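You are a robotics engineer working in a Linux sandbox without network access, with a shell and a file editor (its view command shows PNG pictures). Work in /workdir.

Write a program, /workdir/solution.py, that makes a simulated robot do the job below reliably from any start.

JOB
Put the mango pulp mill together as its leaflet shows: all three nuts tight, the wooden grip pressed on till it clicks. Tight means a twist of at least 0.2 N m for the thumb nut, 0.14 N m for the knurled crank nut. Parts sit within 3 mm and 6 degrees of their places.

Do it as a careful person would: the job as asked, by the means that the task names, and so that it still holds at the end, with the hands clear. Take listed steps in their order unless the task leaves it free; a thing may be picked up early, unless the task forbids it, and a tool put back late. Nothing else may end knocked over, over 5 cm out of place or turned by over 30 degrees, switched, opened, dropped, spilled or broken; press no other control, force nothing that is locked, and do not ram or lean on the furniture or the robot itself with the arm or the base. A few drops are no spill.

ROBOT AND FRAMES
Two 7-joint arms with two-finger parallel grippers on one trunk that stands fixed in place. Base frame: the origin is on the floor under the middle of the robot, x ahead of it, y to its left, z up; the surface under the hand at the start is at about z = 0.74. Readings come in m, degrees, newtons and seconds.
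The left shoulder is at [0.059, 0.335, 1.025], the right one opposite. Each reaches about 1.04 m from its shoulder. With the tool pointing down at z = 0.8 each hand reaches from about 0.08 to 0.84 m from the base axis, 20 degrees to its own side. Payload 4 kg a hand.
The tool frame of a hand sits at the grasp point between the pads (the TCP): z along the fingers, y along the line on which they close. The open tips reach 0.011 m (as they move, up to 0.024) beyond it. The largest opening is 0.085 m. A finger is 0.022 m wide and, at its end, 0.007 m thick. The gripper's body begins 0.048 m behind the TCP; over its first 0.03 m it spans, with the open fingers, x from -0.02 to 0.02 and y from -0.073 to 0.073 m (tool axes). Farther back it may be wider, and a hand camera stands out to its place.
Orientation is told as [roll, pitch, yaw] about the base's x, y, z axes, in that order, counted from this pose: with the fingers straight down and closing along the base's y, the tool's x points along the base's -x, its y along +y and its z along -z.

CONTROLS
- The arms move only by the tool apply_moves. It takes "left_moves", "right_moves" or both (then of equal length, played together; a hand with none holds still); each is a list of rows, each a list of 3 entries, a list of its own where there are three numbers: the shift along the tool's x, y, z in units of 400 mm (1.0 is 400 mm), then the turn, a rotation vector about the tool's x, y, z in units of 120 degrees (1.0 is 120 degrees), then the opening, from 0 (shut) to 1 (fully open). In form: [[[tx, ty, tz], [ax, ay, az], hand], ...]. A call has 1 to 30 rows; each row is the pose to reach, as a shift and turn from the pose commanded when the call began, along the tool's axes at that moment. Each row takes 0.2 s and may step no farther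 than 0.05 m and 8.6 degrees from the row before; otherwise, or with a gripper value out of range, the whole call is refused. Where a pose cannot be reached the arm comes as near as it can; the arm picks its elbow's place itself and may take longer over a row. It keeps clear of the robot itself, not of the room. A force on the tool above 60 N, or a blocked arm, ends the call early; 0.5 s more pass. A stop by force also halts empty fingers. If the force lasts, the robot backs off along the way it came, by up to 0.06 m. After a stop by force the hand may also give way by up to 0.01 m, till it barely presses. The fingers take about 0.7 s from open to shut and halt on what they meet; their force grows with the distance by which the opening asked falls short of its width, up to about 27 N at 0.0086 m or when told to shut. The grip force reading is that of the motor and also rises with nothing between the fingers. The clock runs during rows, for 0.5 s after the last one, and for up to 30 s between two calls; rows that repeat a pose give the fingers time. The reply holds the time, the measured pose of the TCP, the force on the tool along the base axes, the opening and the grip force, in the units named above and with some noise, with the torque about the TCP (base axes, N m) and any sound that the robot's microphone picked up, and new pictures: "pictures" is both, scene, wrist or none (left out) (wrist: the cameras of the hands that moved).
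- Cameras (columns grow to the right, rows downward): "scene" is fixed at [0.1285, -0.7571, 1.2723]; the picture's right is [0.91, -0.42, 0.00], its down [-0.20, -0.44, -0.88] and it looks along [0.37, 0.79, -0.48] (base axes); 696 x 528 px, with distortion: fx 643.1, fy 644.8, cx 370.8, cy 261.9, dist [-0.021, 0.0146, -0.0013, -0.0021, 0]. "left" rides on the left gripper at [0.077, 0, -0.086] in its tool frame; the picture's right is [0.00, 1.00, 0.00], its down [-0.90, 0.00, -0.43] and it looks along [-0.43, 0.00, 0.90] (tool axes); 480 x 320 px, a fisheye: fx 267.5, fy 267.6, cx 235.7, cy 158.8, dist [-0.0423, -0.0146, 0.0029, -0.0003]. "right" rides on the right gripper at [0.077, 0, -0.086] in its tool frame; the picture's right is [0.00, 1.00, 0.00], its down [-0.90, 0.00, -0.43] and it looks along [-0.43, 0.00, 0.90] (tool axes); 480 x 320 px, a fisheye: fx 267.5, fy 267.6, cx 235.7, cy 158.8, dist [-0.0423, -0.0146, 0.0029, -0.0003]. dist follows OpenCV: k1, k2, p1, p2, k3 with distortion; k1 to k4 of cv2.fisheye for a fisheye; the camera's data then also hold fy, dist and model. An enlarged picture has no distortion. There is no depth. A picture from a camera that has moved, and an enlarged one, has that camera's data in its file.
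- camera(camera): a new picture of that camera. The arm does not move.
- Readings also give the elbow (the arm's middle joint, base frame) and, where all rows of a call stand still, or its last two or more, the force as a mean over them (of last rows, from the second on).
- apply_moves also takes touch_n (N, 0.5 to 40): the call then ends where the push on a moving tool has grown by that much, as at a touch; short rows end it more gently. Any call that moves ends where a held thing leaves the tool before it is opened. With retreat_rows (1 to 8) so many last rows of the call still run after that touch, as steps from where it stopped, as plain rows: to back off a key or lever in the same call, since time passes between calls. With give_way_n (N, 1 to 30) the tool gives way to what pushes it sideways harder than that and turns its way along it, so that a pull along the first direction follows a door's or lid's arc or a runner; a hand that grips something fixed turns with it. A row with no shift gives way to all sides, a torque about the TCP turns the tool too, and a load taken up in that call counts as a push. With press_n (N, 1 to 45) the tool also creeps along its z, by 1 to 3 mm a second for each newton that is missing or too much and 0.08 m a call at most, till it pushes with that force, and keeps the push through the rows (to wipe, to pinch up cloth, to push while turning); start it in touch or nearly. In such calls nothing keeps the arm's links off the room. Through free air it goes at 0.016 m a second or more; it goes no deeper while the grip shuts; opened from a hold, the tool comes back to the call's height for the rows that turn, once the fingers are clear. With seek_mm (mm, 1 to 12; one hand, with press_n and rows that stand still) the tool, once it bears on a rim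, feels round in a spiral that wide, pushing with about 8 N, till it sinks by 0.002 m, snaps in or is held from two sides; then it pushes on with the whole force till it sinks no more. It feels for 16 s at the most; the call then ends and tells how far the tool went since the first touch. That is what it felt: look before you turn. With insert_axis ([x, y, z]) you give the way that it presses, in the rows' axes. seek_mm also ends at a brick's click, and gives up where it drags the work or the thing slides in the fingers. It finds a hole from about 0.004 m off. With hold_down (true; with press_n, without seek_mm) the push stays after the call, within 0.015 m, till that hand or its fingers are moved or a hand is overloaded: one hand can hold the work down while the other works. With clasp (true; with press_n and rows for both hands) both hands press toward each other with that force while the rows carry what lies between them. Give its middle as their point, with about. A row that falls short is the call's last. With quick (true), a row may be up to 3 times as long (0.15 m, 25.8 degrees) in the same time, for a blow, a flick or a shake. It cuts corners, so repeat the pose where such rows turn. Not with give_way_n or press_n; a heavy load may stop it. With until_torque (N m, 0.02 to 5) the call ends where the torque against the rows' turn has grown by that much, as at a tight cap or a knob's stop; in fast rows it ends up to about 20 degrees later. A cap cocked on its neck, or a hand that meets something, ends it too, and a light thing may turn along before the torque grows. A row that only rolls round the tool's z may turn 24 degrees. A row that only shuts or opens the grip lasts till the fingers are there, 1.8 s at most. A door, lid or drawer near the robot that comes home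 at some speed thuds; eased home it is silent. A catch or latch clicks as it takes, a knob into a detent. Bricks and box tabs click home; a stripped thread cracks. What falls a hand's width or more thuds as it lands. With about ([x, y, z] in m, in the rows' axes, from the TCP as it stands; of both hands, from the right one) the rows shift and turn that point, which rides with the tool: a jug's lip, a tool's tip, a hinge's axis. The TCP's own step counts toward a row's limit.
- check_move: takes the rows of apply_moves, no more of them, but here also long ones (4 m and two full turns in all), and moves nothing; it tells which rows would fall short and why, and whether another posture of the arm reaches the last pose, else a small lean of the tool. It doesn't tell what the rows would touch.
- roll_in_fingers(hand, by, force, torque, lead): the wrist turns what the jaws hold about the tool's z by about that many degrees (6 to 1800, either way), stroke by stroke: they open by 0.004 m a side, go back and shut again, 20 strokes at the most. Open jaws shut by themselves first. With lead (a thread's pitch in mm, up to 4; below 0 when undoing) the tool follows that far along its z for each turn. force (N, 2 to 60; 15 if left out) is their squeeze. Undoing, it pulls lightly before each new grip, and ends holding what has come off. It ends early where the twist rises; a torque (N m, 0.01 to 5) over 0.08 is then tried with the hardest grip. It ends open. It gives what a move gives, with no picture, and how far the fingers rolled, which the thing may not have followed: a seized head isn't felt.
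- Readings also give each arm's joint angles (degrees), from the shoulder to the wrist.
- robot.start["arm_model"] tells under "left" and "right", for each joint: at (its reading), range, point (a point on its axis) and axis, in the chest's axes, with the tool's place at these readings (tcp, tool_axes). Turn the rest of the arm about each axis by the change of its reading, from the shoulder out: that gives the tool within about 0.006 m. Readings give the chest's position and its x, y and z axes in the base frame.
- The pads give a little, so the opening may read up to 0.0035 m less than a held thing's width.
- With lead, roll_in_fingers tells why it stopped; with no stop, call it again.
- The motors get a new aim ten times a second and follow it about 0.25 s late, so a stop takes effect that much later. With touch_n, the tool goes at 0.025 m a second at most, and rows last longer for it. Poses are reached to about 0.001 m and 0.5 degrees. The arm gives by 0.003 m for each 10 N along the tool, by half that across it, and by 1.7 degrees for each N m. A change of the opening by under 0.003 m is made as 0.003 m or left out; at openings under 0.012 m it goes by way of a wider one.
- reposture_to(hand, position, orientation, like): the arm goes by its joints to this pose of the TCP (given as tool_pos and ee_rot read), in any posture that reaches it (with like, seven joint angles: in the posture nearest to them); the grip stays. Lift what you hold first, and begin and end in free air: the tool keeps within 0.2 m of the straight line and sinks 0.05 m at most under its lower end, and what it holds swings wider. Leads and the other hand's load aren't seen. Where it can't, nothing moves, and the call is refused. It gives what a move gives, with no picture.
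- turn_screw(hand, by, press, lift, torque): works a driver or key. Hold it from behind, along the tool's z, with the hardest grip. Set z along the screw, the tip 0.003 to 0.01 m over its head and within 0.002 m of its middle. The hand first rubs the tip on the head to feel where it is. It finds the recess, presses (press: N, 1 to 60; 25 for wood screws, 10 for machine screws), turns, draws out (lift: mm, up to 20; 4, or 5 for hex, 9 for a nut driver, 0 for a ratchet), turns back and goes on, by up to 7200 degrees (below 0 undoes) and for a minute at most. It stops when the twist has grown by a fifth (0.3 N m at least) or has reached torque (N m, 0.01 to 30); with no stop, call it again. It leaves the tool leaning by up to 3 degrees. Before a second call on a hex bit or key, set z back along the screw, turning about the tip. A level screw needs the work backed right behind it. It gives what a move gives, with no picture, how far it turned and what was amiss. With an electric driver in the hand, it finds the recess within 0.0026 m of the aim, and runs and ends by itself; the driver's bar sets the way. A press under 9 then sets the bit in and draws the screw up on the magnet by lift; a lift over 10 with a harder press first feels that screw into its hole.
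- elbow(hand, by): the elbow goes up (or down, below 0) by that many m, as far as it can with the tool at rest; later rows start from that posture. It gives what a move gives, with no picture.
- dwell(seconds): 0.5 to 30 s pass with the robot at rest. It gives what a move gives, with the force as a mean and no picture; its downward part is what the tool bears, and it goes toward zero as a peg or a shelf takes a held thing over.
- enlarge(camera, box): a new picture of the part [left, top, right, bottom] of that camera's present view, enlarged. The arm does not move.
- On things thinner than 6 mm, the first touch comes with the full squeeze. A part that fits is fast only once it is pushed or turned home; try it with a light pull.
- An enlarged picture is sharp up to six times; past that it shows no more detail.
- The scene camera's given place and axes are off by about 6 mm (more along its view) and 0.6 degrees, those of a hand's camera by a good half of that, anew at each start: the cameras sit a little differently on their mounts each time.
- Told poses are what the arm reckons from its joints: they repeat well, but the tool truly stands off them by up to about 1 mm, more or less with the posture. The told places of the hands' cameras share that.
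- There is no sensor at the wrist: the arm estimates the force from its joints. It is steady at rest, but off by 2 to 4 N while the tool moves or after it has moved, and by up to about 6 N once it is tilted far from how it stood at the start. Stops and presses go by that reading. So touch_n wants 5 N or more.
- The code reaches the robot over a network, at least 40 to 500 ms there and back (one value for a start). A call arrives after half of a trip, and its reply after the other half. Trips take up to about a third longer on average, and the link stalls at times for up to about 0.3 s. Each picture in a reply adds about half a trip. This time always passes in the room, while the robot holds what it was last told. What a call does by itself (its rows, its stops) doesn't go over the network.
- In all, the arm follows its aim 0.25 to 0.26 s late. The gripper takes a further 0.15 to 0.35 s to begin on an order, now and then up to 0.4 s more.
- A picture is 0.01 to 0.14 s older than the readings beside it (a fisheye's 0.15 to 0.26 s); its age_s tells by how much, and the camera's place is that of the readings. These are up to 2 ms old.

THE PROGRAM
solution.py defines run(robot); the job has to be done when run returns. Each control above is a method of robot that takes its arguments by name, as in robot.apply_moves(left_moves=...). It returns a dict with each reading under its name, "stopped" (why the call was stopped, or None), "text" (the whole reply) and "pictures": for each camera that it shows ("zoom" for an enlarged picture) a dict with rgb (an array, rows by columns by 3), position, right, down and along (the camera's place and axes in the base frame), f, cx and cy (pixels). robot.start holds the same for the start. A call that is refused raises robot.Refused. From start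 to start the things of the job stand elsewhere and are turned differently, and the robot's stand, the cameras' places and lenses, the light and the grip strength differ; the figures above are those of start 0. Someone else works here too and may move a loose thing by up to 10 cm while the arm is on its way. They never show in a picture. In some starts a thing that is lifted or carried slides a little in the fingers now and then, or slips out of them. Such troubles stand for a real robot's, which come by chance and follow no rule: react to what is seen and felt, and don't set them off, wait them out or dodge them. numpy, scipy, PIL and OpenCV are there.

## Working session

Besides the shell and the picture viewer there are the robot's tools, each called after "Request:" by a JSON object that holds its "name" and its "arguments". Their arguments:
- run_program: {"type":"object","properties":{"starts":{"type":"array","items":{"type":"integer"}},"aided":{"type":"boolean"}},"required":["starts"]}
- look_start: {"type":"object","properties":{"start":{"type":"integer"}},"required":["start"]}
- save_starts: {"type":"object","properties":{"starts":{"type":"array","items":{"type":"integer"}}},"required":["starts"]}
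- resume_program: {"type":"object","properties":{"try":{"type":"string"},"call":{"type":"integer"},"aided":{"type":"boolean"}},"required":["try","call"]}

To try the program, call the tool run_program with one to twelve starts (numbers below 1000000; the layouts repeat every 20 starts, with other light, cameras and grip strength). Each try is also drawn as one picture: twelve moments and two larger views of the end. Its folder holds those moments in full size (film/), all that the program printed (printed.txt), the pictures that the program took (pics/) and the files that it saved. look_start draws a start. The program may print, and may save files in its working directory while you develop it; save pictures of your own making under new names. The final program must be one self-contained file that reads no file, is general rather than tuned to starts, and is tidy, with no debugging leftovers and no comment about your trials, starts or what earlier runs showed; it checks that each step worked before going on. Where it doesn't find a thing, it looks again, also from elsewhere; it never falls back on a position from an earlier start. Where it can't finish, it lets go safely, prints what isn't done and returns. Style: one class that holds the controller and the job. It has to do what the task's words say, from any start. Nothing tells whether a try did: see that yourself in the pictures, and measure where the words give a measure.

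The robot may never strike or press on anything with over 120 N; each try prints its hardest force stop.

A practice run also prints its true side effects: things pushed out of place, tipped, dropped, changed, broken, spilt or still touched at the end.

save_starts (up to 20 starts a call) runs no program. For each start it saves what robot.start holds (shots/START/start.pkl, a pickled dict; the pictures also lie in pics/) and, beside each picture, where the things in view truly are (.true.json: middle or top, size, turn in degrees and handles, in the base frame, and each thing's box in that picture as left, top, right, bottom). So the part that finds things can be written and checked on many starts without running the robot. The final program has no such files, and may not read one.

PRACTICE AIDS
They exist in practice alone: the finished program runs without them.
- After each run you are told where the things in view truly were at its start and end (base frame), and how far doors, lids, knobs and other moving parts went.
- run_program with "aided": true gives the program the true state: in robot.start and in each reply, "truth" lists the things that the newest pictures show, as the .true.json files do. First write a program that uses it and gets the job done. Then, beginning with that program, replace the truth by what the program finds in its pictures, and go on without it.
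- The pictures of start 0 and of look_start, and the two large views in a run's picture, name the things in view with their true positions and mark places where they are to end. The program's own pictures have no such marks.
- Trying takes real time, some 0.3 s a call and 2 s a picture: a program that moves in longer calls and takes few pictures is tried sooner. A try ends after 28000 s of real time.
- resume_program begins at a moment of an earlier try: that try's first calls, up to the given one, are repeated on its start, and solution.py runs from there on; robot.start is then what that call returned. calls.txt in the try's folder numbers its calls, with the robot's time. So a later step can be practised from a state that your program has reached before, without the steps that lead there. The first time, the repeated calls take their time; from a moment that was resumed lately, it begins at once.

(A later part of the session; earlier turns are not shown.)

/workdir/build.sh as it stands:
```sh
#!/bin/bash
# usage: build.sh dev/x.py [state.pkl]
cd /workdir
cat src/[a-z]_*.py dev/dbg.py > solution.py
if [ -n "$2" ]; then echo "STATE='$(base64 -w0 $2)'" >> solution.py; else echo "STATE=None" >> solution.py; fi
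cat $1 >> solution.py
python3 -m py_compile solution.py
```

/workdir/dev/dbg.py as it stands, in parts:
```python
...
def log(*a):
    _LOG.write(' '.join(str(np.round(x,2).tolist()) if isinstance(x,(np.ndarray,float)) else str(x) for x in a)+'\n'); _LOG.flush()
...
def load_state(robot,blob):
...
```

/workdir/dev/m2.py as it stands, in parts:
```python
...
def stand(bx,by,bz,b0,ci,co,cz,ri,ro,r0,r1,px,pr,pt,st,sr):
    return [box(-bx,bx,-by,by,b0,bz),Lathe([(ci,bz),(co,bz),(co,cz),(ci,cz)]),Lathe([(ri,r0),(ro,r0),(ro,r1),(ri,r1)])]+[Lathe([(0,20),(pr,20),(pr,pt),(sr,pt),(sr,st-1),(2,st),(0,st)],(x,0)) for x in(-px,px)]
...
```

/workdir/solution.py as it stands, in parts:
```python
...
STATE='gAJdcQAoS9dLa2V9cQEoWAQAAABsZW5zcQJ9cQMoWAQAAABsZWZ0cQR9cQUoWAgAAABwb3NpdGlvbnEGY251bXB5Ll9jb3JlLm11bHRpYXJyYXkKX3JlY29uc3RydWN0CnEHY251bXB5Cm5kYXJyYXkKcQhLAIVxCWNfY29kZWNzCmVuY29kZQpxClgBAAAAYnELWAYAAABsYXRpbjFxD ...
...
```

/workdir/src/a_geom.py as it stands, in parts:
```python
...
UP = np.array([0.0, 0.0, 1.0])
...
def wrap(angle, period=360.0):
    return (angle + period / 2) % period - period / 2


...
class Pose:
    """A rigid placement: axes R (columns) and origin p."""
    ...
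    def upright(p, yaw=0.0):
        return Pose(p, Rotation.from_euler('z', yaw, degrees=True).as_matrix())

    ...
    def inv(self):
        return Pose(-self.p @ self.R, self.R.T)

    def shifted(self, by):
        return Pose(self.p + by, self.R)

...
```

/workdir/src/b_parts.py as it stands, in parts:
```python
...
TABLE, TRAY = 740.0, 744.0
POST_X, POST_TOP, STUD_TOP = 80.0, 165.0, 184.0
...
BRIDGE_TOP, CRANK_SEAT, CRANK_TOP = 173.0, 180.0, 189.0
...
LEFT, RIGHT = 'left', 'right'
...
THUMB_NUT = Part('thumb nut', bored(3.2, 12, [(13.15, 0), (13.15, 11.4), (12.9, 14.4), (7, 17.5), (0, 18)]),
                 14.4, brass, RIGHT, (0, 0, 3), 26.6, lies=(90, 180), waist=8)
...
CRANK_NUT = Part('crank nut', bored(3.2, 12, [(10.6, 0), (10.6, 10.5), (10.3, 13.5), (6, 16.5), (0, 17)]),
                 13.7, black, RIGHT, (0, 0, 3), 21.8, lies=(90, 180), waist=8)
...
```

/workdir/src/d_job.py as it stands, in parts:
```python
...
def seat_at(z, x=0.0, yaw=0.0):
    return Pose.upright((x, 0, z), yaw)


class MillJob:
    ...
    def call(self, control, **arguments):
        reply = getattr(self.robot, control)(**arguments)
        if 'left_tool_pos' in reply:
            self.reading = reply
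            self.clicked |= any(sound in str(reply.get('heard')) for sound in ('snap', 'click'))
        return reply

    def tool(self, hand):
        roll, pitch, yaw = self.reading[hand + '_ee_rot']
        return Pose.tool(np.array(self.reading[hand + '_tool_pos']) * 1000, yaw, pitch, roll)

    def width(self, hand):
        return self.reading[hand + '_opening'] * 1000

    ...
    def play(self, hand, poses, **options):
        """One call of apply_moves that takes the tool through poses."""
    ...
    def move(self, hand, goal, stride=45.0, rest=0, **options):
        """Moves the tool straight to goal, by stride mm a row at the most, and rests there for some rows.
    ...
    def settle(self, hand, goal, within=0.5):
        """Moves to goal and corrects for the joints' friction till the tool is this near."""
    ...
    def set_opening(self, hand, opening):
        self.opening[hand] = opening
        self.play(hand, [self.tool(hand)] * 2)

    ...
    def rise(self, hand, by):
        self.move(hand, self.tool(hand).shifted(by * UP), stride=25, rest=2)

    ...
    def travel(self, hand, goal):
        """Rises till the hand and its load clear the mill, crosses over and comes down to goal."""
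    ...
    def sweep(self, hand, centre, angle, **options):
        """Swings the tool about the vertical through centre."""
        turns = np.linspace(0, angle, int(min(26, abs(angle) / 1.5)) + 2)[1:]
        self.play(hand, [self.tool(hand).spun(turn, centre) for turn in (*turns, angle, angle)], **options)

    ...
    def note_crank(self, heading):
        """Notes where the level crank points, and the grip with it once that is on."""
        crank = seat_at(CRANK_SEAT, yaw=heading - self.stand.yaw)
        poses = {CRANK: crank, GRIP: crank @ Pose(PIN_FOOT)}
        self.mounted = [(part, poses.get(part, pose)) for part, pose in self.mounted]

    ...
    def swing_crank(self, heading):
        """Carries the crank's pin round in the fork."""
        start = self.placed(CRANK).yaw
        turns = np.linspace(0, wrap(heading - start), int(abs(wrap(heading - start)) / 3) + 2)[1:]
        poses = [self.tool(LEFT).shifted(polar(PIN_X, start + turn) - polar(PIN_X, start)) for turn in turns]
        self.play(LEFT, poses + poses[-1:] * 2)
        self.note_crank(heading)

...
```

```bash
cd /workdir && cat > dev/c2.py <<'E'
def T_(j): return {t['name']:t for t in j.truth}
def step(j,a,tag):
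    T=j.tool(RIGHT); P=Pose(j.axis3,Pose.upright((0,0,0),a).R@T.R)
    r=j.call('apply_moves',right_moves=[[((T.inv()@P).p/400).tolist(),(Rotation.from_matrix((T.inv()@P).R).as_rotvec(degrees=True)/120).tolist(),j.opening[RIGHT]/85]]*5,pictures='wrist')
    t=T_(j); y=lambda n:t[n]['yaw'] if n in t else np.nan
    log('STEP',tag,'tool %.1f'%j.tool(RIGHT).yaw,'Mz %.2f'%r['right_moment'][2],'nut-pad %.0f'%wrap(y('knurled crank nut')-y('mill paddle')),'lag %.0f'%wrap(y('mill crank')-y('mill paddle'),60),'crank',y('mill crank'),'tilt',t['mill crank']['tilt'],t['mill paddle']['tilt'],'z',t['knurled crank nut']['foot_top_z'],t['mill paddle']['foot_top_z'],'FL',r['left_contact_force'],'FR',r['right_contact_force'])
def run(robot):
    j=load_state(robot,STATE); j.opening={LEFT:11,RIGHT:34}; j.held[RIGHT]=None; j.mounted.append((CRANK_NUT,seat_at(CRANK_TOP))); j.note_crank(84.)
    grasp=CRANK_NUT.grasp(Pose([349.8,25.0,TABLE+CRANK_TOP]),-140); j.axis3=grasp.p
    j.travel(RIGHT,grasp.shifted(45*UP)); j.settle(RIGHT,grasp.shifted(18*UP),1.0); j.move(RIGHT,grasp,stride=4,touch_n=9); j.settle(RIGHT,grasp,0.7)
    for a in (8,8,8,-8,-8,-8): step(j,a,'free')
    j.set_opening(RIGHT,0)
    for a in [-6]*4+[8]*14+[-8]*16: step(j,a,'shut')
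    for a in [8]*12: step(j,a,'ease')
    j.swing_crank(84-15)
    for a in [-8]*16: step(j,a,'centred')
E
./build.sh dev/c2.py runs/020_start19/state_0215_9.pkl
```

```text
(no output)
```

Request:
{"name": "resume_program", "arguments": {"try": "020_start19", "call": 258, "aided": true}}

```text
start 19: the program ran to its end; ended at 1127 s after 74 calls; force stops 0; side effects: pm crank is still touched; pm lock is still touched; picture: runs/023_start19/film.png
truly, at the start (base frame, m): pulp mill stand middle [0.35, 0.024, 0.832], turned 169.0 degrees; pulp cup middle [0.312, 0.2, 0.773], turned -85.0 degrees; mill hopper middle [0.456, 0.337, 0.779], turned -85.0 degrees; sieve disc middle [0.312, 0.325, 0.752], turned -85.0 degrees; mill paddle middle [0.442, 0.203, 0.787], turned -85.0 degrees; shaft sleeve middle [0.416, -0.134, 0.755], turned -98.0 degrees; mill bridge middle [0.479, -0.229, 0.772], turned -98.0 degrees; mill crank middle [0.402, -0.233, 0.759], turned -98.0 degrees; thumb nut middle [0.297, -0.123, 0.753], turned -98.0 degrees; thumb nut middle [0.287, -0.192, 0.753], turned -98.0 degrees; knurled crank nut middle [0.276, -0.271, 0.752], turned -98.0 degrees; crank grip middle [0.333, -0.294, 0.761], turned -98.0 degrees; mill bowl tray middle [0.391, 0.276, 0.747], turned -85.0 degrees; pulp mill leaflet middle [0.705, -0.006, 0.873], turned -94.0 degrees; mill crank tray middle [0.38, -0.215, 0.754], turned -98.0 degrees
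truly, at the end (base frame, m): pulp mill stand middle [0.35, 0.024, 0.832], turned 169.0 degrees; pulp cup middle [0.349, 0.023, 0.783], turned -86.0 degrees; mill hopper middle [0.35, 0.024, 0.854], turned -87.0 degrees; sieve disc middle [0.35, 0.025, 0.858], turned -85.0 degrees; mill paddle middle [0.353, 0.016, 0.897], turned -69.0 degrees; shaft sleeve middle [0.349, 0.025, 0.893], turned -151.0 degrees; mill bridge middle [0.35, 0.025, 0.909], turned -11.0 degrees; mill crank middle [0.36, 0.047, 0.935], turned 63.0 degrees; thumb nut middle [0.271, 0.039, 0.922], turned -128.0 degrees; thumb nut middle [0.428, 0.009, 0.922], turned -129.0 degrees; knurled crank nut middle [0.349, 0.025, 0.938], turned -95.0 degrees; crank grip middle [0.333, -0.294, 0.761], turned -98.0 degrees; mill bowl tray middle [0.391, 0.276, 0.747], turned -85.0 degrees; mill crank tray middle [0.38, -0.215, 0.754], turned -98.0 degrees; pulp mill leaflet middle [0.705, -0.006, 0.873], turned -94.0 degrees
```

```bash
cd /workdir; grep -a -E 'STEP|REL' runs/023_start19/log.txt | cut -c1-200 | sed 's/ z \[.*FL/ FL/'
```

```text
STEP free tool -131.8 Mz 0.09 nut-pad -16 lag 12 crank 82.0 tilt 1 1 FL [3.1, -0.1, 2.1] FR [0.3, 1.3, 0.1]
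STEP free tool -123.9 Mz 0.11 nut-pad -16 lag 12 crank 82.0 tilt 1 1 FL [3.1, -0.1, 2.1] FR [1.2, 0.8, 0.5]
STEP free tool -115.8 Mz 0.06 nut-pad -16 lag 12 crank 82.0 tilt 1 1 FL [3.0, -0.1, 2.0] FR [0.5, 2.2, 0.8]
STEP free tool -123.7 Mz 0.07 nut-pad -16 lag 12 crank 82.0 tilt 1 1 FL [3.0, -0.1, 2.0] FR [2.2, 0.9, -0.1]
STEP free tool -131.7 Mz 0.06 nut-pad -16 lag 12 crank 82.0 tilt 1 1 FL [3.0, -0.1, 2.0] FR [1.2, 2.3, -0.7]
STEP free tool -139.6 Mz 0.07 nut-pad -16 lag 12 crank 82.0 tilt 1 1 FL [3.1, -0.2, 1.9] FR [1.3, 1.3, 0.9]
STEP shut tool -145.2 Mz 0.33 nut-pad -17 lag 12 crank 78.0 tilt 0 0 FL [7.8, -1.6, 2.2] FR [-1.5, 3.2, 2.2]
STEP shut tool -151.2 Mz 0.35 nut-pad -22 lag 12 crank 78.0 tilt 0 0 FL [8.1, -1.8, 2.2] FR [-2.0, 2.6, 3.5]
STEP shut tool -157.4 Mz 0.34 nut-pad -25 lag 13 crank 78.0 tilt 0 0 FL [8.1, -0.8, 2.4] FR [-1.1, 3.7, 4.3]
STEP shut tool -163.2 Mz 0.29 nut-pad -26 lag 13 crank 78.0 tilt 0 0 FL [8.2, -0.3, 2.7] FR [-1.7, 2.6, 3.6]
STEP shut tool -156.0 Mz 0.08 nut-pad -27 lag 12 crank 85.0 tilt 0 0 FL [3.5, 0.0, 3.1] FR [0.5, 3.0, 5.7]
STEP shut tool -148.5 Mz -0.04 nut-pad -27 lag 12 crank 89.0 tilt 0 0 FL [0.7, 1.2, 1.7] FR [1.9, 0.5, 4.6]
STEP shut tool -140.5 Mz -0.11 nut-pad -26 lag 13 crank 89.0 tilt 0 0 FL [0.4, 1.8, 1.6] FR [3.9, 0.1, 4.2]
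STEP shut tool -132.6 Mz -0.24 nut-pad -25 lag 13 crank 91.0 tilt 0 0 FL [-1.6, 3.8, 1.3] FR [6.0, -2.6, 4.0]
STEP shut tool -124.7 Mz -0.23 nut-pad -18 lag 13 crank 91.0 tilt 0 0 FL [-1.9, 4.6, 1.4] FR [7.0, -3.5, 5.5]
STEP shut tool -116.8 Mz -0.22 nut-pad -11 lag 12 crank 90.0 tilt 0 0 FL [-1.9, 5.0, 1.4] FR [6.7, -6.0, 5.1]
STEP shut tool -108.7 Mz -0.13 nut-pad -1 lag 12 crank 88.0 tilt 0 0 FL [-0.9, 3.3, 1.6] FR [6.8, -6.2, 5.0]
STEP shut tool -100.6 Mz -0.07 nut-pad 8 lag 13 crank 88.0 tilt 1 1 FL [-0.4, 3.1, 1.9] FR [6.9, -5.9, 5.0]
STEP shut tool -92.4 Mz 0.02 nut-pad 16 lag 12 crank 87.0 tilt 1 1 FL [0.1, 2.5, 1.7] FR [4.2, -7.5, 6.2]
STEP shut tool -84.6 Mz -0.03 nut-pad 24 lag 12 crank 87.0 tilt 1 1 FL [0.6, 1.9, 1.9] FR [4.2, -6.2, 5.5]
STEP shut tool -76.3 Mz -0.02 nut-pad 33 lag 12 crank 86.0 tilt 1 1 FL [0.7, 1.0, 2.9] FR [4.4, -5.1, 5.6]
STEP shut tool -68.4 Mz 0.07 nut-pad 41 lag 12 crank 86.0 tilt 1 1 FL [1.3, 1.6, 2.2] FR [4.4, -7.4, 6.5]
STEP shut tool -60.2 Mz 0.03 nut-pad 48 lag 11 crank 86.0 tilt 1 1 FL [0.8, 0.6, 2.3] FR [4.0, -5.7, 5.9]
STEP shut tool -52.5 Mz 0.02 nut-pad 56 lag 11 crank 86.0 tilt 1 1 FL [1.4, 0.6, 2.0] FR [6.1, -5.0, 5.5]
STEP shut tool -60.0 Mz 0.08 nut-pad 51 lag 11 crank 84.0 tilt 1 1 FL [3.1, 1.1, 2.1] FR [4.8, -6.2, 5.4]
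STEP shut tool -68.2 Mz 0.10 nut-pad 44 lag 11 crank 84.0 tilt 1 1 FL [3.0, 1.1, 2.0] FR [4.2, -3.8, 5.9]
STEP shut tool -75.7 Mz 0.11 nut-pad 39 lag 11 crank 81.0 tilt 1 1 FL [4.0, 1.0, 1.9] FR [3.9, -4.3, 4.8]
STEP shut tool -83.6 Mz 0.07 nut-pad 32 lag 11 crank 81.0 tilt 1 1 FL [4.5, 0.8, 2.0] FR [2.9, -3.1, 4.8]
STEP shut tool -91.8 Mz 0.01 nut-pad 25 lag 11 crank 81.0 tilt 1 1 FL [4.9, 0.7, 1.9] FR [3.8, -1.6, 4.3]
STEP shut tool -99.6 Mz 0.17 nut-pad 18 lag 12 crank 81.0 tilt 1 1 FL [5.5, 0.4, 1.8] FR [1.1, -2.6, 3.1]
STEP shut tool -107.5 Mz 0.25 nut-pad 11 lag 11 crank 80.0 tilt 1 1 FL [5.9, 0.1, 1.8] FR [0.7, -1.8, 3.2]
STEP shut tool -115.5 Mz 0.21 nut-pad 3 lag 11 crank 80.0 tilt 1 1 FL [6.3, -0.1, 1.9] FR [0.0, -1.0, 1.1]
STEP shut tool -123.4 Mz 0.28 nut-pad -3 lag 12 crank 80.0 tilt 1 1 FL [6.6, -0.3, 1.7] FR [-2.2, 0.0, -0.4]
STEP shut tool -131.5 Mz 0.23 nut-pad -10 lag 11 crank 79.0 tilt 1 1 FL [7.1, -0.6, 1.7] FR [-2.9, 0.8, -0.1]
STEP shut tool -139.5 Mz 0.39 nut-pad -17 lag 11 crank 79.0 tilt 0 0 FL [7.7, -1.1, 1.9] FR [-3.1, 2.1, -1.5]
STEP shut tool -147.0 Mz 0.38 nut-pad -23 lag 11 crank 79.0 tilt 1 1 FL [7.8, -1.6, 2.1] FR [-1.6, 4.6, -0.4]
STEP shut tool -155.1 Mz 0.40 nut-pad -27 lag 12 crank 79.0 tilt 1 1 FL [7.9, -1.1, 1.9] FR [-2.6, 3.7, 0.1]
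STEP shut tool -163.5 Mz 0.43 nut-pad -30 lag 12 crank 79.0 tilt 0 0 FL [6.6, 0.3, 2.5] FR [-2.3, 4.2, -0.7]
STEP shut tool -171.1 Mz 0.40 nut-pad -31 lag 11 crank 78.0 tilt 1 1 FL [6.6, 0.9, 2.8] FR [-1.3, 3.6, -1.0]
STEP shut tool -179.3 Mz 0.25 nut-pad -30 lag 12 crank 79.0 tilt 2 2 FL [5.4, 2.3, 3.9] FR [1.7, 0.4, -2.2]
STEP ease tool -172.0 Mz 0.01 nut-pad -30 lag 12 crank 86.0 tilt 2 2 FL [-1.0, 1.3, 2.3] FR [6.1, 1.4, -0.9]
STEP ease tool -164.1 Mz -0.06 nut-pad -30 lag 12 crank 87.0 tilt 1 1 FL [-1.3, 0.6, 0.6] FR [7.4, 1.6, -0.5]
STEP ease tool -156.2 Mz -0.01 nut-pad -31 lag 11 crank 85.0 tilt 1 1 FL [-0.1, 0.0, 1.0] FR [6.0, 0.2, -0.2]
STEP ease tool -148.0 Mz 0.02 nut-pad -30 lag 11 crank 86.0 tilt 0 0 FL [-0.4, 0.8, 1.0] FR [4.2, -0.1, -1.3]
STEP ease tool -140.6 Mz -0.06 nut-pad -30 lag 12 crank 89.0 tilt 0 0 FL [-1.8, 1.8, 1.0] FR [4.0, -0.1, -0.3]
STEP ease tool -132.3 Mz -0.12 nut-pad -27 lag 11 crank 90.0 tilt 1 1 FL [-3.1, 2.4, 1.6] FR [5.2, -1.2, 0.1]
STEP ease tool -124.5 Mz -0.02 nut-pad -20 lag 11 crank 90.0 tilt 1 1 FL [-3.2, 2.8, 0.9] FR [4.7, -3.0, 1.0]
STEP ease tool -116.4 Mz -0.03 nut-pad -11 lag 12 crank 90.0 tilt 1 1 FL [-2.8, 2.8, 1.2] FR [4.4, -4.2, 0.5]
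STEP ease tool -108.4 Mz -0.15 nut-pad -1 lag 12 crank 88.0 tilt 1 1 FL [-2.1, 2.9, 1.8] FR [7.2, -6.8, 0.7]
STEP ease tool -100.2 Mz -0.14 nut-pad 7 lag 11 crank 87.0 tilt 1 1 FL [-1.6, 2.6, 2.1] FR [5.2, -6.2, 0.7]
STEP ease tool -92.4 Mz -0.12 nut-pad 15 lag 11 crank 87.0 tilt 1 1 FL [-1.2, 2.3, 2.2] FR [4.3, -6.0, 3.2]
STEP ease tool -84.2 Mz -0.06 nut-pad 24 lag 12 crank 87.0 tilt 1 1 FL [-1.0, 1.7, 2.4] FR [4.5, -6.5, 2.6]
REL swung stand 169.0 crank 71.0 paddle -60.0 nut -21.0 sieve -85.0 crank-paddle 11.0 nut-paddle 39.0
STEP centred tool -91.8 Mz 0.19 nut-pad 39 lag 11 crank 66.0 tilt 2 2 FL [2.1, 0.1, 1.8] FR [4.9, -6.4, 2.1]
STEP centred tool -99.5 Mz 0.33 nut-pad 33 lag 11 crank 65.0 tilt 2 2 FL [2.9, 0.1, 1.7] FR [4.2, -7.1, 1.8]
STEP centred tool -107.4 Mz 0.29 nut-pad 26 lag 11 crank 65.0 tilt 2 2 FL [3.9, -0.4, 1.6] FR [0.0, -5.1, 4.6]
STEP centred tool -115.4 Mz 0.31 nut-pad 18 lag 11 crank 65.0 tilt 2 2 FL [3.9, -0.6, 1.6] FR [-1.4, -4.3, 5.0]
STEP centred tool -123.1 Mz 0.33 nut-pad 12 lag 11 crank 65.0 tilt 2 2 FL [4.4, -1.0, 1.7] FR [-1.7, -2.8, 6.3]
STEP centred tool -131.0 Mz 0.38 nut-pad 4 lag 11 crank 65.0 tilt 1 1 FL [4.6, -1.3, 1.7] FR [-3.8, -2.7, 5.4]
STEP centred tool -139.0 Mz 0.40 nut-pad -1 lag 12 crank 65.0 tilt 1 1 FL [5.0, -1.5, 1.9] FR [-4.1, -2.5, 5.2]
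STEP centred tool -147.2 Mz 0.26 nut-pad -8 lag 12 crank 65.0 tilt 1 1 FL [5.1, -0.8, 1.9] FR [-3.5, -1.1, 5.2]
STEP centred tool -155.2 Mz 0.35 nut-pad -13 lag 11 crank 64.0 tilt 0 0 FL [5.6, -1.3, 2.2] FR [-3.1, -0.1, 4.5]
STEP centred tool -163.1 Mz 0.29 nut-pad -20 lag 11 crank 64.0 tilt 1 1 FL [5.6, -1.7, 2.1] FR [-2.5, 1.5, 2.3]
STEP centred tool -170.9 Mz 0.41 nut-pad -23 lag 12 crank 64.0 tilt 0 0 FL [5.8, -2.2, 2.4] FR [-1.3, 5.0, -0.6]
STEP centred tool -178.8 Mz 0.39 nut-pad -26 lag 12 crank 64.0 tilt 0 0 FL [5.7, -2.5, 2.5] FR [-0.1, 3.5, 0.0]
STEP centred tool 172.9 Mz 0.25 nut-pad -26 lag 12 crank 65.0 tilt 0 0 FL [4.5, -1.7, 1.9] FR [-0.2, 4.4, -0.4]
STEP centred tool 164.4 Mz 0.14 nut-pad -26 lag 12 crank 65.0 tilt 1 0 FL [3.6, -0.5, 1.8] FR [2.6, 1.9, 1.2]
STEP centred tool 156.6 Mz 0.16 nut-pad -26 lag 12 crank 65.0 tilt 1 1 FL [3.7, 0.0, 1.6] FR [3.2, -0.7, -0.4]
STEP centred tool 148.9 Mz 0.29 nut-pad -26 lag 12 crank 63.0 tilt 1 1 FL [6.1, -1.4, 1.4] FR [1.5, 2.2, 0.7]
```

```bash
cd /workdir && python3 - <<'E'
s=open('dev/c2.py').read()
s=s[:s.index("    for a in (8,8,8")]+'''    j.set_opening(RIGHT,0); j.set_opening(LEFT,0)
    j.sweep(RIGHT,j.tool(RIGHT).p,100); step(j,0,'eased')
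    j.swing_crank(84-14); step(j,0,'swung')
    for a in [-8]*13: step(j,a,'shutfork')
    j.set_opening(LEFT,11); step(j,0,'opened')
    for a in [-8]*5: step(j,a,'openfork')
    for a in [8]*12: step(j,a,'ease')
    j.set_opening(RIGHT,34); j.sweep(RIGHT,j.tool(RIGHT).p,40); j.set_opening(RIGHT,0)
    for a in [-8]*15: step(j,a,'again')
'''
open('dev/c3.py','w').write(s.replace("'FR',r['right_contact_force']","'ML',r['left_moment'],'FR',r['right_contact_force']"))
E
./build.sh dev/c3.py runs/020_start19/state_0215_9.pkl
```

```text
(no output)
```

Request:
{"name": "resume_program", "arguments": {"try": "020_start19", "call": 258, "aided": true}}

```text
start 19: the program ran to its end; ended at 1115 s after 60 calls; force stops 0; side effects: pm crank is still touched; pm lock is still touched; picture: runs/024_start19/film.png
truly, at the start (base frame, m): pulp mill stand middle [0.35, 0.024, 0.832], turned 169.0 degrees; pulp cup middle [0.312, 0.2, 0.773], turned -85.0 degrees; mill hopper middle [0.456, 0.337, 0.779], turned -85.0 degrees; sieve disc middle [0.312, 0.325, 0.752], turned -85.0 degrees; mill paddle middle [0.442, 0.203, 0.787], turned -85.0 degrees; shaft sleeve middle [0.416, -0.134, 0.755], turned -98.0 degrees; mill bridge middle [0.479, -0.229, 0.772], turned -98.0 degrees; mill crank middle [0.402, -0.233, 0.759], turned -98.0 degrees; thumb nut middle [0.297, -0.123, 0.753], turned -98.0 degrees; thumb nut middle [0.287, -0.192, 0.753], turned -98.0 degrees; knurled crank nut middle [0.276, -0.271, 0.752], turned -98.0 degrees; crank grip middle [0.333, -0.294, 0.761], turned -98.0 degrees; mill bowl tray middle [0.391, 0.276, 0.747], turned -85.0 degrees; pulp mill leaflet middle [0.705, -0.006, 0.873], turned -94.0 degrees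; mill crank tray middle [0.38, -0.215, 0.754], turned -98.0 degrees
truly, at the end (base frame, m): pulp mill stand middle [0.35, 0.024, 0.832], turned 169.0 degrees; pulp cup middle [0.349, 0.023, 0.783], turned -86.0 degrees; mill hopper middle [0.35, 0.024, 0.854], turned -87.0 degrees; sieve disc middle [0.35, 0.023, 0.858], turned -84.0 degrees; mill paddle middle [0.352, 0.015, 0.896], turned -71.0 degrees; shaft sleeve middle [0.349, 0.024, 0.893], turned -151.0 degrees; mill bridge middle [0.35, 0.024, 0.909], turned -11.0 degrees; mill crank middle [0.361, 0.046, 0.935], turned 60.0 degrees; thumb nut middle [0.271, 0.039, 0.922], turned -128.0 degrees; thumb nut middle [0.428, 0.009, 0.922], turned -129.0 degrees; knurled crank nut middle [0.349, 0.025, 0.938], turned -38.0 degrees; crank grip middle [0.333, -0.294, 0.761], turned -98.0 degrees; mill bowl tray middle [0.391, 0.276, 0.747], turned -85.0 degrees; mill crank tray middle [0.38, -0.215, 0.754], turned -98.0 degrees; pulp mill leaflet middle [0.705, -0.006, 0.873], turned -94.0 degrees
```

```bash
cd /workdir; grep -a -E 'STEP|REL' runs/024_start19/log.txt | cut -c1-220 | sed 's/ z \[.*FL/ FL/; s/STEP //'
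```

```text
eased tool -40.0 Mz 0.10 nut-pad 72 lag 9 crank 84.0 tilt 0 0 FL [-0.2, -0.1, 2.6] ML [0.47, -0.12, -0.68] FR [3.9, 1.0, 1.1]
REL swung stand 169.0 crank 70.0 paddle -49.0 nut 27.0 sieve -84.0 crank-paddle -1.0 nut-paddle 76.0
swung tool -40.0 Mz 0.11 nut-pad 76 lag -1 crank 70.0 tilt 0 0 FL [1.9, -1.2, 1.1] ML [0.09, 0.0, -0.61] FR [3.9, 1.1, 1.2]
shutfork tool -47.5 Mz 0.10 nut-pad 72 lag 3 crank 70.0 tilt 0 0 FL [2.5, -1.5, 1.1] ML [0.09, 0.0, -0.56] FR [4.7, 2.8, 0.2]
shutfork tool -55.6 Mz 0.02 nut-pad 66 lag 5 crank 70.0 tilt 0 0 FL [2.8, -0.9, 1.1] ML [0.13, 0.04, -0.56] FR [1.3, 0.7, -0.5]
shutfork tool -63.7 Mz 0.11 nut-pad 62 lag 9 crank 70.0 tilt 0 0 FL [2.6, -1.2, 1.1] ML [0.14, 0.03, -0.52] FR [2.1, 3.0, 1.6]
shutfork tool -71.4 Mz 0.15 nut-pad 54 lag 8 crank 69.0 tilt 0 0 FL [3.2, -1.1, 1.2] ML [0.18, 0.01, -0.52] FR [1.2, 2.4, 1.8]
shutfork tool -79.5 Mz 0.16 nut-pad 47 lag 9 crank 69.0 tilt 0 0 FL [4.6, -2.2, 1.2] ML [0.15, 0.0, -0.52] FR [1.1, 3.0, 2.3]
shutfork tool -87.4 Mz 0.11 nut-pad 41 lag 8 crank 68.0 tilt 0 0 FL [5.1, -3.3, 1.2] ML [0.12, -0.02, -0.48] FR [2.3, 2.0, 1.8]
shutfork tool -95.4 Mz 0.12 nut-pad 37 lag 8 crank 67.0 tilt 0 0 FL [5.8, -3.7, 1.3] ML [0.09, -0.03, -0.44] FR [1.6, 2.1, 0.7]
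shutfork tool -103.4 Mz 0.23 nut-pad 35 lag 8 crank 67.0 tilt 0 0 FL [6.2, -3.8, 1.2] ML [0.11, -0.05, -0.47] FR [-0.8, 0.2, 1.3]
shutfork tool -111.1 Mz 0.29 nut-pad 34 lag 8 crank 67.0 tilt 0 0 FL [6.2, -3.9, 1.1] ML [0.08, -0.03, -0.45] FR [-1.8, 1.1, -0.1]
shutfork tool -119.4 Mz 0.30 nut-pad 34 lag 8 crank 67.0 tilt 0 0 FL [6.0, -4.0, 1.1] ML [0.06, -0.03, -0.36] FR [-1.1, 1.9, -0.3]
shutfork tool -127.3 Mz 0.36 nut-pad 34 lag 8 crank 67.0 tilt 0 0 FL [6.0, -3.9, 1.2] ML [0.1, -0.02, -0.33] FR [-3.1, 1.2, 1.6]
shutfork tool -135.4 Mz 0.29 nut-pad 34 lag 8 crank 67.0 tilt 0 0 FL [6.0, -3.8, 1.2] ML [0.11, 0.01, -0.36] FR [-1.4, 3.0, 0.4]
shutfork tool -143.2 Mz 0.30 nut-pad 34 lag 8 crank 67.0 tilt 1 1 FL [6.8, -3.8, 1.1] ML [0.14, 0.07, -0.42] FR [-2.5, 4.6, -0.1]
opened tool -143.8 Mz 0.01 nut-pad 33 lag 8 crank 67.0 tilt 1 1 FL [2.9, -0.7, 0.4] ML [0.14, 0.08, -0.67] FR [0.4, 2.5, -0.3]
openfork tool -151.5 Mz 0.25 nut-pad 30 lag 8 crank 63.0 tilt 0 0 FL [5.4, -0.8, -0.2] ML [0.05, 0.15, -0.65] FR [-0.4, -0.3, -0.1]
openfork tool -159.5 Mz 0.27 nut-pad 22 lag 8 crank 63.0 tilt 0 0 FL [5.4, -1.3, -0.5] ML [0.06, 0.15, -0.66] FR [-1.2, 1.2, -1.2]
openfork tool -167.4 Mz 0.30 nut-pad 15 lag 9 crank 63.0 tilt 1 1 FL [5.8, -0.9, 0.3] ML [0.06, 0.14, -0.65] FR [-2.2, 1.4, -1.4]
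openfork tool -175.6 Mz 0.27 nut-pad 7 lag 9 crank 63.0 tilt 0 0 FL [5.9, -1.2, -0.3] ML [0.08, 0.14, -0.6] FR [-1.8, 2.3, -0.5]
openfork tool 176.7 Mz 0.23 nut-pad -1 lag 9 crank 63.0 tilt 0 0 FL [7.0, -1.3, 0.6] ML [0.08, 0.14, -0.64] FR [-2.9, 2.6, -1.2]
ease tool -175.9 Mz 0.08 nut-pad -1 lag 9 crank 70.0 tilt 1 1 FL [3.0, -1.9, 1.4] ML [0.44, 0.13, -0.8] FR [0.8, 2.7, 0.0]
ease tool -168.2 Mz -0.08 nut-pad 1 lag 9 crank 73.0 tilt 2 2 FL [0.3, -0.4, 2.2] ML [0.56, 0.1, -0.82] FR [2.1, 0.8, -1.1]
ease tool -160.2 Mz -0.14 nut-pad 8 lag 9 crank 72.0 tilt 2 2 FL [-0.5, 0.3, 1.1] ML [0.35, 0.12, -0.73] FR [3.5, -0.4, -1.0]
ease tool -152.1 Mz 0.05 nut-pad 17 lag 9 crank 71.0 tilt 1 1 FL [-0.2, -0.2, 0.9] ML [0.34, 0.11, -0.71] FR [4.3, -0.3, -0.3]
ease tool -144.1 Mz 0.01 nut-pad 25 lag 8 crank 70.0 tilt 1 1 FL [-0.1, -0.7, 0.8] ML [0.33, 0.12, -0.7] FR [3.1, -0.9, -0.4]
ease tool -136.0 Mz 0.06 nut-pad 34 lag 8 crank 69.0 tilt 1 1 FL [-0.1, -1.6, 1.5] ML [0.3, 0.13, -0.7] FR [3.2, -1.2, 0.1]
ease tool -127.7 Mz 0.05 nut-pad 43 lag 9 crank 69.0 tilt 0 0 FL [1.2, -1.9, 0.8] ML [0.32, 0.12, -0.69] FR [2.5, 0.3, 2.6]
ease tool -120.0 Mz -0.02 nut-pad 48 lag 8 crank 71.0 tilt 0 0 FL [-0.3, -1.4, 1.4] ML [0.42, 0.11, -0.74] FR [3.5, 0.0, 0.5]
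ease tool -111.8 Mz 0.15 nut-pad 58 lag 7 crank 68.0 tilt 0 0 FL [1.3, -1.8, 1.0] ML [0.29, 0.05, -0.66] FR [3.2, -1.5, 0.8]
ease tool -103.8 Mz 0.14 nut-pad 66 lag 6 crank 67.0 tilt 1 0 FL [1.7, -1.8, 0.8] ML [0.3, 0.04, -0.65] FR [0.8, -3.0, 1.2]
ease tool -95.8 Mz 0.25 nut-pad 74 lag 6 crank 67.0 tilt 1 1 FL [1.8, -1.7, 0.8] ML [0.3, 0.05, -0.67] FR [3.0, -0.7, 0.8]
ease tool -87.8 Mz 0.12 nut-pad 81 lag 5 crank 67.0 tilt 1 1 FL [1.8, -1.7, 0.8] ML [0.31, 0.04, -0.66] FR [2.2, -1.9, 1.1]
again tool -55.7 Mz 0.18 nut-pad 76 lag 6 crank 65.0 tilt 1 0 FL [1.8, -1.6, 0.9] ML [0.31, 0.05, -0.67] FR [1.0, 2.1, -0.3]
again tool -63.6 Mz 0.17 nut-pad 74 lag 11 crank 64.0 tilt 0 0 FL [2.2, -1.4, 1.1] ML [0.33, 0.03, -0.65] FR [-0.2, 2.0, -0.7]
again tool -71.7 Mz 0.05 nut-pad 65 lag 11 crank 65.0 tilt 1 1 FL [1.8, -1.6, 1.0] ML [0.33, 0.03, -0.67] FR [2.7, 1.1, -0.3]
again tool -79.7 Mz 0.10 nut-pad 58 lag 11 crank 64.0 tilt 1 1 FL [2.5, -1.5, 0.7] ML [0.33, 0.03, -0.68] FR [1.5, 1.2, -0.6]
again tool -87.5 Mz 0.19 nut-pad 51 lag 11 crank 63.0 tilt 1 1 FL [4.1, -2.1, 1.5] ML [0.28, 0.06, -0.7] FR [1.0, 3.0, -0.1]
again tool -95.4 Mz 0.18 nut-pad 45 lag 11 crank 62.0 tilt 1 1 FL [5.0, -2.6, 1.5] ML [0.3, 0.04, -0.68] FR [1.4, 1.4, 0.1]
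again tool -103.3 Mz 0.37 nut-pad 39 lag 11 crank 61.0 tilt 1 1 FL [5.9, -3.4, 1.1] ML [0.26, 0.01, -0.63] FR [0.3, 3.2, -1.5]
again tool -111.3 Mz 0.49 nut-pad 36 lag 11 crank 60.0 tilt 1 1 FL [6.7, -3.4, 0.8] ML [0.27, 0.01, -0.64] FR [-0.8, 2.3, 0.0]
again tool -118.9 Mz 0.54 nut-pad 35 lag 11 crank 60.0 tilt 1 1 FL [6.9, -2.4, 0.9] ML [0.34, -0.03, -0.56] FR [-1.8, 1.0, -0.9]
again tool -127.4 Mz 0.32 nut-pad 35 lag 11 crank 61.0 tilt 1 1 FL [5.4, -1.2, 1.1] ML [0.37, 0.01, -0.57] FR [-0.7, 1.4, -1.0]
again tool -135.6 Mz 0.32 nut-pad 35 lag 11 crank 63.0 tilt 1 1 FL [4.5, -1.2, 0.8] ML [0.35, 0.04, -0.58] FR [-2.1, 1.7, -0.8]
again tool -143.6 Mz 0.30 nut-pad 35 lag 11 crank 62.0 tilt 1 1 FL [4.2, -1.8, 1.0] ML [0.38, 0.02, -0.59] FR [0.5, 1.6, 0.7]
again tool -151.3 Mz 0.44 nut-pad 35 lag 11 crank 60.0 tilt 1 1 FL [5.7, -2.8, 1.4] ML [0.32, 0.01, -0.56] FR [-0.3, 1.7, 0.5]
again tool -159.4 Mz 0.43 nut-pad 33 lag 11 crank 60.0 tilt 1 1 FL [5.9, -2.7, 1.2] ML [0.31, 0.01, -0.57] FR [1.8, 1.6, -0.1]
again tool -167.4 Mz 0.32 nut-pad 33 lag 11 crank 60.0 tilt 1 1 FL [5.8, -2.7, 1.5] ML [0.32, 0.0, -0.56] FR [4.1, 4.2, -0.6]
```

```bash
cd /workdir && cat > dev/c4.py <<'E'
def T_(j): return {t['name']:t for t in j.truth}
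def tell(j,tag,r=None):
    j.call('camera',camera='right'); t=T_(j); y=lambda n:t[n]['yaw'] if n in t else np.nan; r=j.reading
    th=[x for x in j.truth if x['name']=='thumb nut' and x['centre'][0]>0.4]
    log('STEP',tag,'tool %.0f'%j.tool(RIGHT).yaw,'Mz %.2f'%r['right_moment'][2],'nut-pad %.0f'%wrap(y('knurled crank nut')-y('mill paddle')),'lag %.0f'%wrap(y('mill crank')-y('mill paddle'),60),'thumb',th[0]['yaw'] if th else None,'FL',r['left_contact_force'][0],'rolled',r.get('fingers rolled'),str(r['stopped'])[:24])
def sw(j,a,tag):
    T=j.tool(RIGHT); n=int(abs(a)/4)+1
    j.play(RIGHT,[Pose(j.axis3,Pose.upright((0,0,0),a*min(1,(i+1)/n)).R@T.R) for i in range(n+2)]); 
    if tag: tell(j,tag)
def regrip(j,yaw,w=34):
    j.set_opening(RIGHT,w); j.move(RIGHT,Pose.tool(j.axis3,yaw),rest=2); j.set_opening(RIGHT,0)
def roll(j,t,by=300):
    j.call('roll_in_fingers',hand=RIGHT,by=by,lead=1.0,torque=t); j.opening[RIGHT]=j.width(RIGHT); tell(j,f'roll {t}'); j.settle(RIGHT,Pose.tool(j.axis3,j.tool(RIGHT).yaw),0.7)
def onto(j,grasp,w):
    j.axis3=grasp.p; j.opening[RIGHT]=w
    j.travel(RIGHT,grasp.shifted(45*UP)); j.settle(RIGHT,grasp.shifted(18*UP),1.0); j.move(RIGHT,grasp,stride=4,touch_n=9); j.settle(RIGHT,grasp,0.7); j.set_opening(RIGHT,0)
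def run(robot):
    j=load_state(robot,STATE); j.opening={LEFT:11,RIGHT:34}; j.held[RIGHT]=None; j.mounted.append((CRANK_NUT,seat_at(CRANK_TOP))); j.note_crank(84.)
    onto(j,CRANK_NUT.grasp(Pose([349.8,25.0,TABLE+CRANK_TOP]),-170),34)
    for trial in 'ABCD':
        regrip(j,-190); sw(j,135,'eased '+trial); sw(j,-70,'in'); sw(j,-20,'in')
        if trial=='A': j.call('dwell',seconds=4); sw(j,-20,'after dwell'); sw(j,8,'unload'); sw(j,-30,'after unload')
        if trial in 'AB': regrip(j,-90); sw(j,-25,'after regrip'); sw(j,-25,'on'); sw(j,-25,'on')
        if trial=='C': roll(j,0.25); roll(j,0.25); roll(j,0.35)
        if trial=='D': roll(j,0.4); roll(j,0.4)
    j.set_opening(RIGHT,34); j.rise(RIGHT,50)
    onto(j,THUMB_NUT.grasp(Pose([*j.stand([-POST_X,0,0])[:2],TABLE+BRIDGE_TOP]),-150),38); tell(j,'thumb')
    for a in (-10,-10,-10): sw(j,a,'thumb on')
    for a in [12]*9+[-12]*10: sw(j,a,'thumb')
    regrip(j,-90,38)
    for a in [-12]*5: sw(j,a,'thumb regripped')
E
./build.sh dev/c4.py runs/020_start19/state_0215_9.pkl
```

```text
(no output)
```

Request:
{"name": "resume_program", "arguments": {"try": "020_start19", "call": 258, "aided": true}}

```text
start 19: the program crashed; ended at 1019 s after 8 calls; force stops 0; side effects: pm lock is still touched; picture: runs/025_start19/film.png
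truly, at the start (base frame, m): pulp mill stand middle [0.35, 0.024, 0.832], turned 169.0 degrees; pulp cup middle [0.312, 0.2, 0.773], turned -85.0 degrees; mill hopper middle [0.456, 0.337, 0.779], turned -85.0 degrees; sieve disc middle [0.312, 0.325, 0.752], turned -85.0 degrees; mill paddle middle [0.442, 0.203, 0.787], turned -85.0 degrees; shaft sleeve middle [0.416, -0.134, 0.755], turned -98.0 degrees; mill bridge middle [0.479, -0.229, 0.772], turned -98.0 degrees; mill crank middle [0.402, -0.233, 0.759], turned -98.0 degrees; thumb nut middle [0.297, -0.123, 0.753], turned -98.0 degrees; thumb nut middle [0.287, -0.192, 0.753], turned -98.0 degrees; knurled crank nut middle [0.276, -0.271, 0.752], turned -98.0 degrees; crank grip middle [0.333, -0.294, 0.761], turned -98.0 degrees; mill bowl tray middle [0.391, 0.276, 0.747], turned -85.0 degrees; pulp mill leaflet middle [0.705, -0.006, 0.873], turned -94.0 degrees; mill crank tray middle [0.38, -0.215, 0.754], turned -98.0 degrees
truly, at the end (base frame, m): pulp mill stand middle [0.35, 0.024, 0.832], turned 169.0 degrees; pulp cup middle [0.349, 0.023, 0.783], turned -86.0 degrees; mill hopper middle [0.35, 0.024, 0.854], turned -87.0 degrees; sieve disc middle [0.35, 0.025, 0.858], turned -84.0 degrees; mill paddle middle [0.356, 0.018, 0.896], turned -50.0 degrees; shaft sleeve middle [0.349, 0.025, 0.892], turned -130.0 degrees; mill bridge middle [0.35, 0.024, 0.909], turned -11.0 degrees; mill crank middle [0.353, 0.049, 0.935], turned 82.0 degrees; thumb nut middle [0.271, 0.039, 0.922], turned -128.0 degrees; thumb nut middle [0.428, 0.009, 0.922], turned -129.0 degrees; knurled crank nut middle [0.35, 0.025, 0.937], turned -66.0 degrees; crank grip middle [0.333, -0.294, 0.761], turned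 -98.0 degrees; mill bowl tray middle [0.391, 0.276, 0.747], turned -85.0 degrees; mill crank tray middle [0.38, -0.215, 0.754], turned -98.0 degrees; pulp mill leaflet middle [0.705, -0.006, 0.873], turned -94.0 degrees
Traceback (most recent call last):
  File "solution.py", line 1623, in run
    regrip(j,-190); sw(j,135,'eased '+trial); sw(j,-70,'in'); sw(j,-20,'in')
                    ~~^^^^^^^^^^^^^^^^^^^^^^
  File "solution.py", line 1610, in sw
    j.play(RIGHT,[Pose(j.axis3,Pose.upright((0,0,0),a*min(1,(i+1)/n)).R@T.R) for i in range(n+2)]);
    ~~~~~~^^^^^^^^^^^^^^^^^^^^^^^^^^^^^^^^^^^^^^^^^^^^^^^^^^^^^^^^^^^^^^^^^^^^^^^^^^^^^^^^^^^^^^^^
  File "solution.py", line 746, in play
    reply = self.call('apply_moves', **{hand + '_moves': rows}, pictures='none', **options)
  File "solution.py", line 1504, in _c
    _JOB[0]=self; _N[0]+=1; r=_call(self,control,**k)
                              ~~~~~^^^^^^^^^^^^^^^^^^
  File "solution.py", line 718, in call
    reply = getattr(self.robot, control)(**arguments)
Refused: the rows must be a list of 1 to 30 entries
```

```bash
cd /workdir; grep -a -E 'STEP|!!!' runs/025_start19/log.txt | cut -c1-220 | sed 's/STEP //; s/rolled None None//'; grep -a -h 'roll_' runs/020_start1[89]/log.txt | grep -a -o 'torque.: [0-9.]*\|rolled.*strokes: [0-9]*\|stopped: .\{12\}' | tr '\n' ' ' | sed 's/torque/\ntorque/g'
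```

```text
torque': 0.3 rolled: 1020.0 strokes: 6 
torque': 0.3 rolled: 720.0 strokes: 5 
torque': 0.3 rolled: 424.0 strokes: 5 stopped: the twist at 
torque': 0.3 rolled: 1.0 strokes: 2 stopped: the twist at 
torque': 0.3 rolled: 980.0 strokes: 6 
torque': 0.3 rolled: 720.0 strokes: 5 
torque': 0.3 rolled: 457.0 strokes: 5 stopped: the twist at 
torque': 0.3 rolled: 1.0 strokes: 2 stopped: the twist at 
torque': 0.25 rolled: 1000.0 strokes: 6 
torque': 0.25 rolled: 720.0 strokes: 5 
torque': 0.25 rolled: 502.0 strokes: 5 stopped: the twist at 
torque': 0.25 rolled: 2.0 strokes: 2 stopped: the twist at 
torque': 0.3 rolled: 1000.0 strokes: 6 
torque': 0.3 rolled: 720.0 strokes: 5 
torque': 0.3 rolled: 424.0 strokes: 5 stopped: the twist at 
torque': 0.3 rolled: 157.0 strokes: 4 stopped: the twist at 
torque': 0.3 rolled: 970.0 strokes: 6 
torque': 0.3 rolled: 900.0 strokes: 6 
torque': 0.3 rolled: 296.0 strokes: 4 stopped: the twist at 
torque': 0.3 rolled: 123.0 strokes: 5 stopped: the twist at 
torque': 0.25 rolled: 1000.0 strokes: 6 
torque': 0.25 rolled: 720.0 strokes: 5 
torque': 0.25 rolled: 450.0 strokes: 6 stopped: the twist at 
torque': 0.25 rolled: 44.0 strokes: 2 stopped: the twist at 
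```

```bash
cd /workdir && sed -i 's|n=int(abs(a)/4)+1|n=min(27,int(abs(a)/4)+1)|' dev/c4.py && ./build.sh dev/c4.py runs/020_start19/state_0215_9.pkl
```

```text
(no output)
```

Request:
{"name": "resume_program", "arguments": {"try": "020_start19", "call": 258, "aided": true}}

```text
start 19: the program crashed; ended at 1315 s after 126 calls; force stops 0; side effects: none; picture: runs/026_start19/film.png
truly, at the start (base frame, m): pulp mill stand middle [0.35, 0.024, 0.832], turned 169.0 degrees; pulp cup middle [0.312, 0.2, 0.773], turned -85.0 degrees; mill hopper middle [0.456, 0.337, 0.779], turned -85.0 degrees; sieve disc middle [0.312, 0.325, 0.752], turned -85.0 degrees; mill paddle middle [0.442, 0.203, 0.787], turned -85.0 degrees; shaft sleeve middle [0.416, -0.134, 0.755], turned -98.0 degrees; mill bridge middle [0.479, -0.229, 0.772], turned -98.0 degrees; mill crank middle [0.402, -0.233, 0.759], turned -98.0 degrees; thumb nut middle [0.297, -0.123, 0.753], turned -98.0 degrees; thumb nut middle [0.287, -0.192, 0.753], turned -98.0 degrees; knurled crank nut middle [0.276, -0.271, 0.752], turned -98.0 degrees; crank grip middle [0.333, -0.294, 0.761], turned -98.0 degrees; mill bowl tray middle [0.391, 0.276, 0.747], turned -85.0 degrees; pulp mill leaflet middle [0.705, -0.006, 0.873], turned -94.0 degrees; mill crank tray middle [0.38, -0.215, 0.754], turned -98.0 degrees
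truly, at the end (base frame, m): pulp mill stand middle [0.372, 0.009, 0.832], turned -168.0 degrees; pulp cup middle [0.372, 0.008, 0.783], turned -63.0 degrees; mill hopper middle [0.372, 0.009, 0.854], turned -65.0 degrees; sieve disc middle [0.372, 0.01, 0.858], turned -66.0 degrees; mill paddle middle [0.381, 0.008, 0.896], turned -15.0 degrees; shaft sleeve middle [0.372, 0.011, 0.892], turned -93.0 degrees; mill bridge middle [0.372, 0.01, 0.909], turned 12.0 degrees; mill crank middle [0.367, 0.035, 0.935], turned 102.0 degrees; thumb nut middle [0.294, -0.007, 0.922], turned -105.0 degrees; thumb nut middle [0.45, 0.026, 0.922], turned -108.0 degrees; knurled crank nut middle [0.373, 0.011, 0.937], turned -50.0 degrees; crank grip middle [0.333, -0.294, 0.761], turned -98.0 degrees; mill bowl tray middle [0.391, 0.276, 0.747], turned -85.0 degrees; pulp mill leaflet middle [0.705, -0.006, 0.873], turned -94.0 degrees; mill crank tray middle [0.38, -0.215, 0.754], turned -98.0 degrees
Traceback (most recent call last):
  File "solution.py", line 1631, in run
    for a in [12]*9+[-12]*10: sw(j,a,'thumb')
                              ~~^^^^^^^^^^^^^
  File "solution.py", line 1610, in sw
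    j.play(RIGHT,[Pose(j.axis3,Pose.upright((0,0,0),a*min(1,(i+1)/n)).R@T.R) for i in range(n+2)]);
    ~~~~~~^^^^^^^^^^^^^^^^^^^^^^^^^^^^^^^^^^^^^^^^^^^^^^^^^^^^^^^^^^^^^^^^^^^^^^^^^^^^^^^^^^^^^^^^
  File "solution.py", line 756, in play
    raise Lost(f'the {hand} hand was stopped: {reply["stopped"]}')
<run_path>.Lost: the right hand was stopped: stopped in row 3 (right hand): the held thing left the tool; the commanded pose is now the measured one
```

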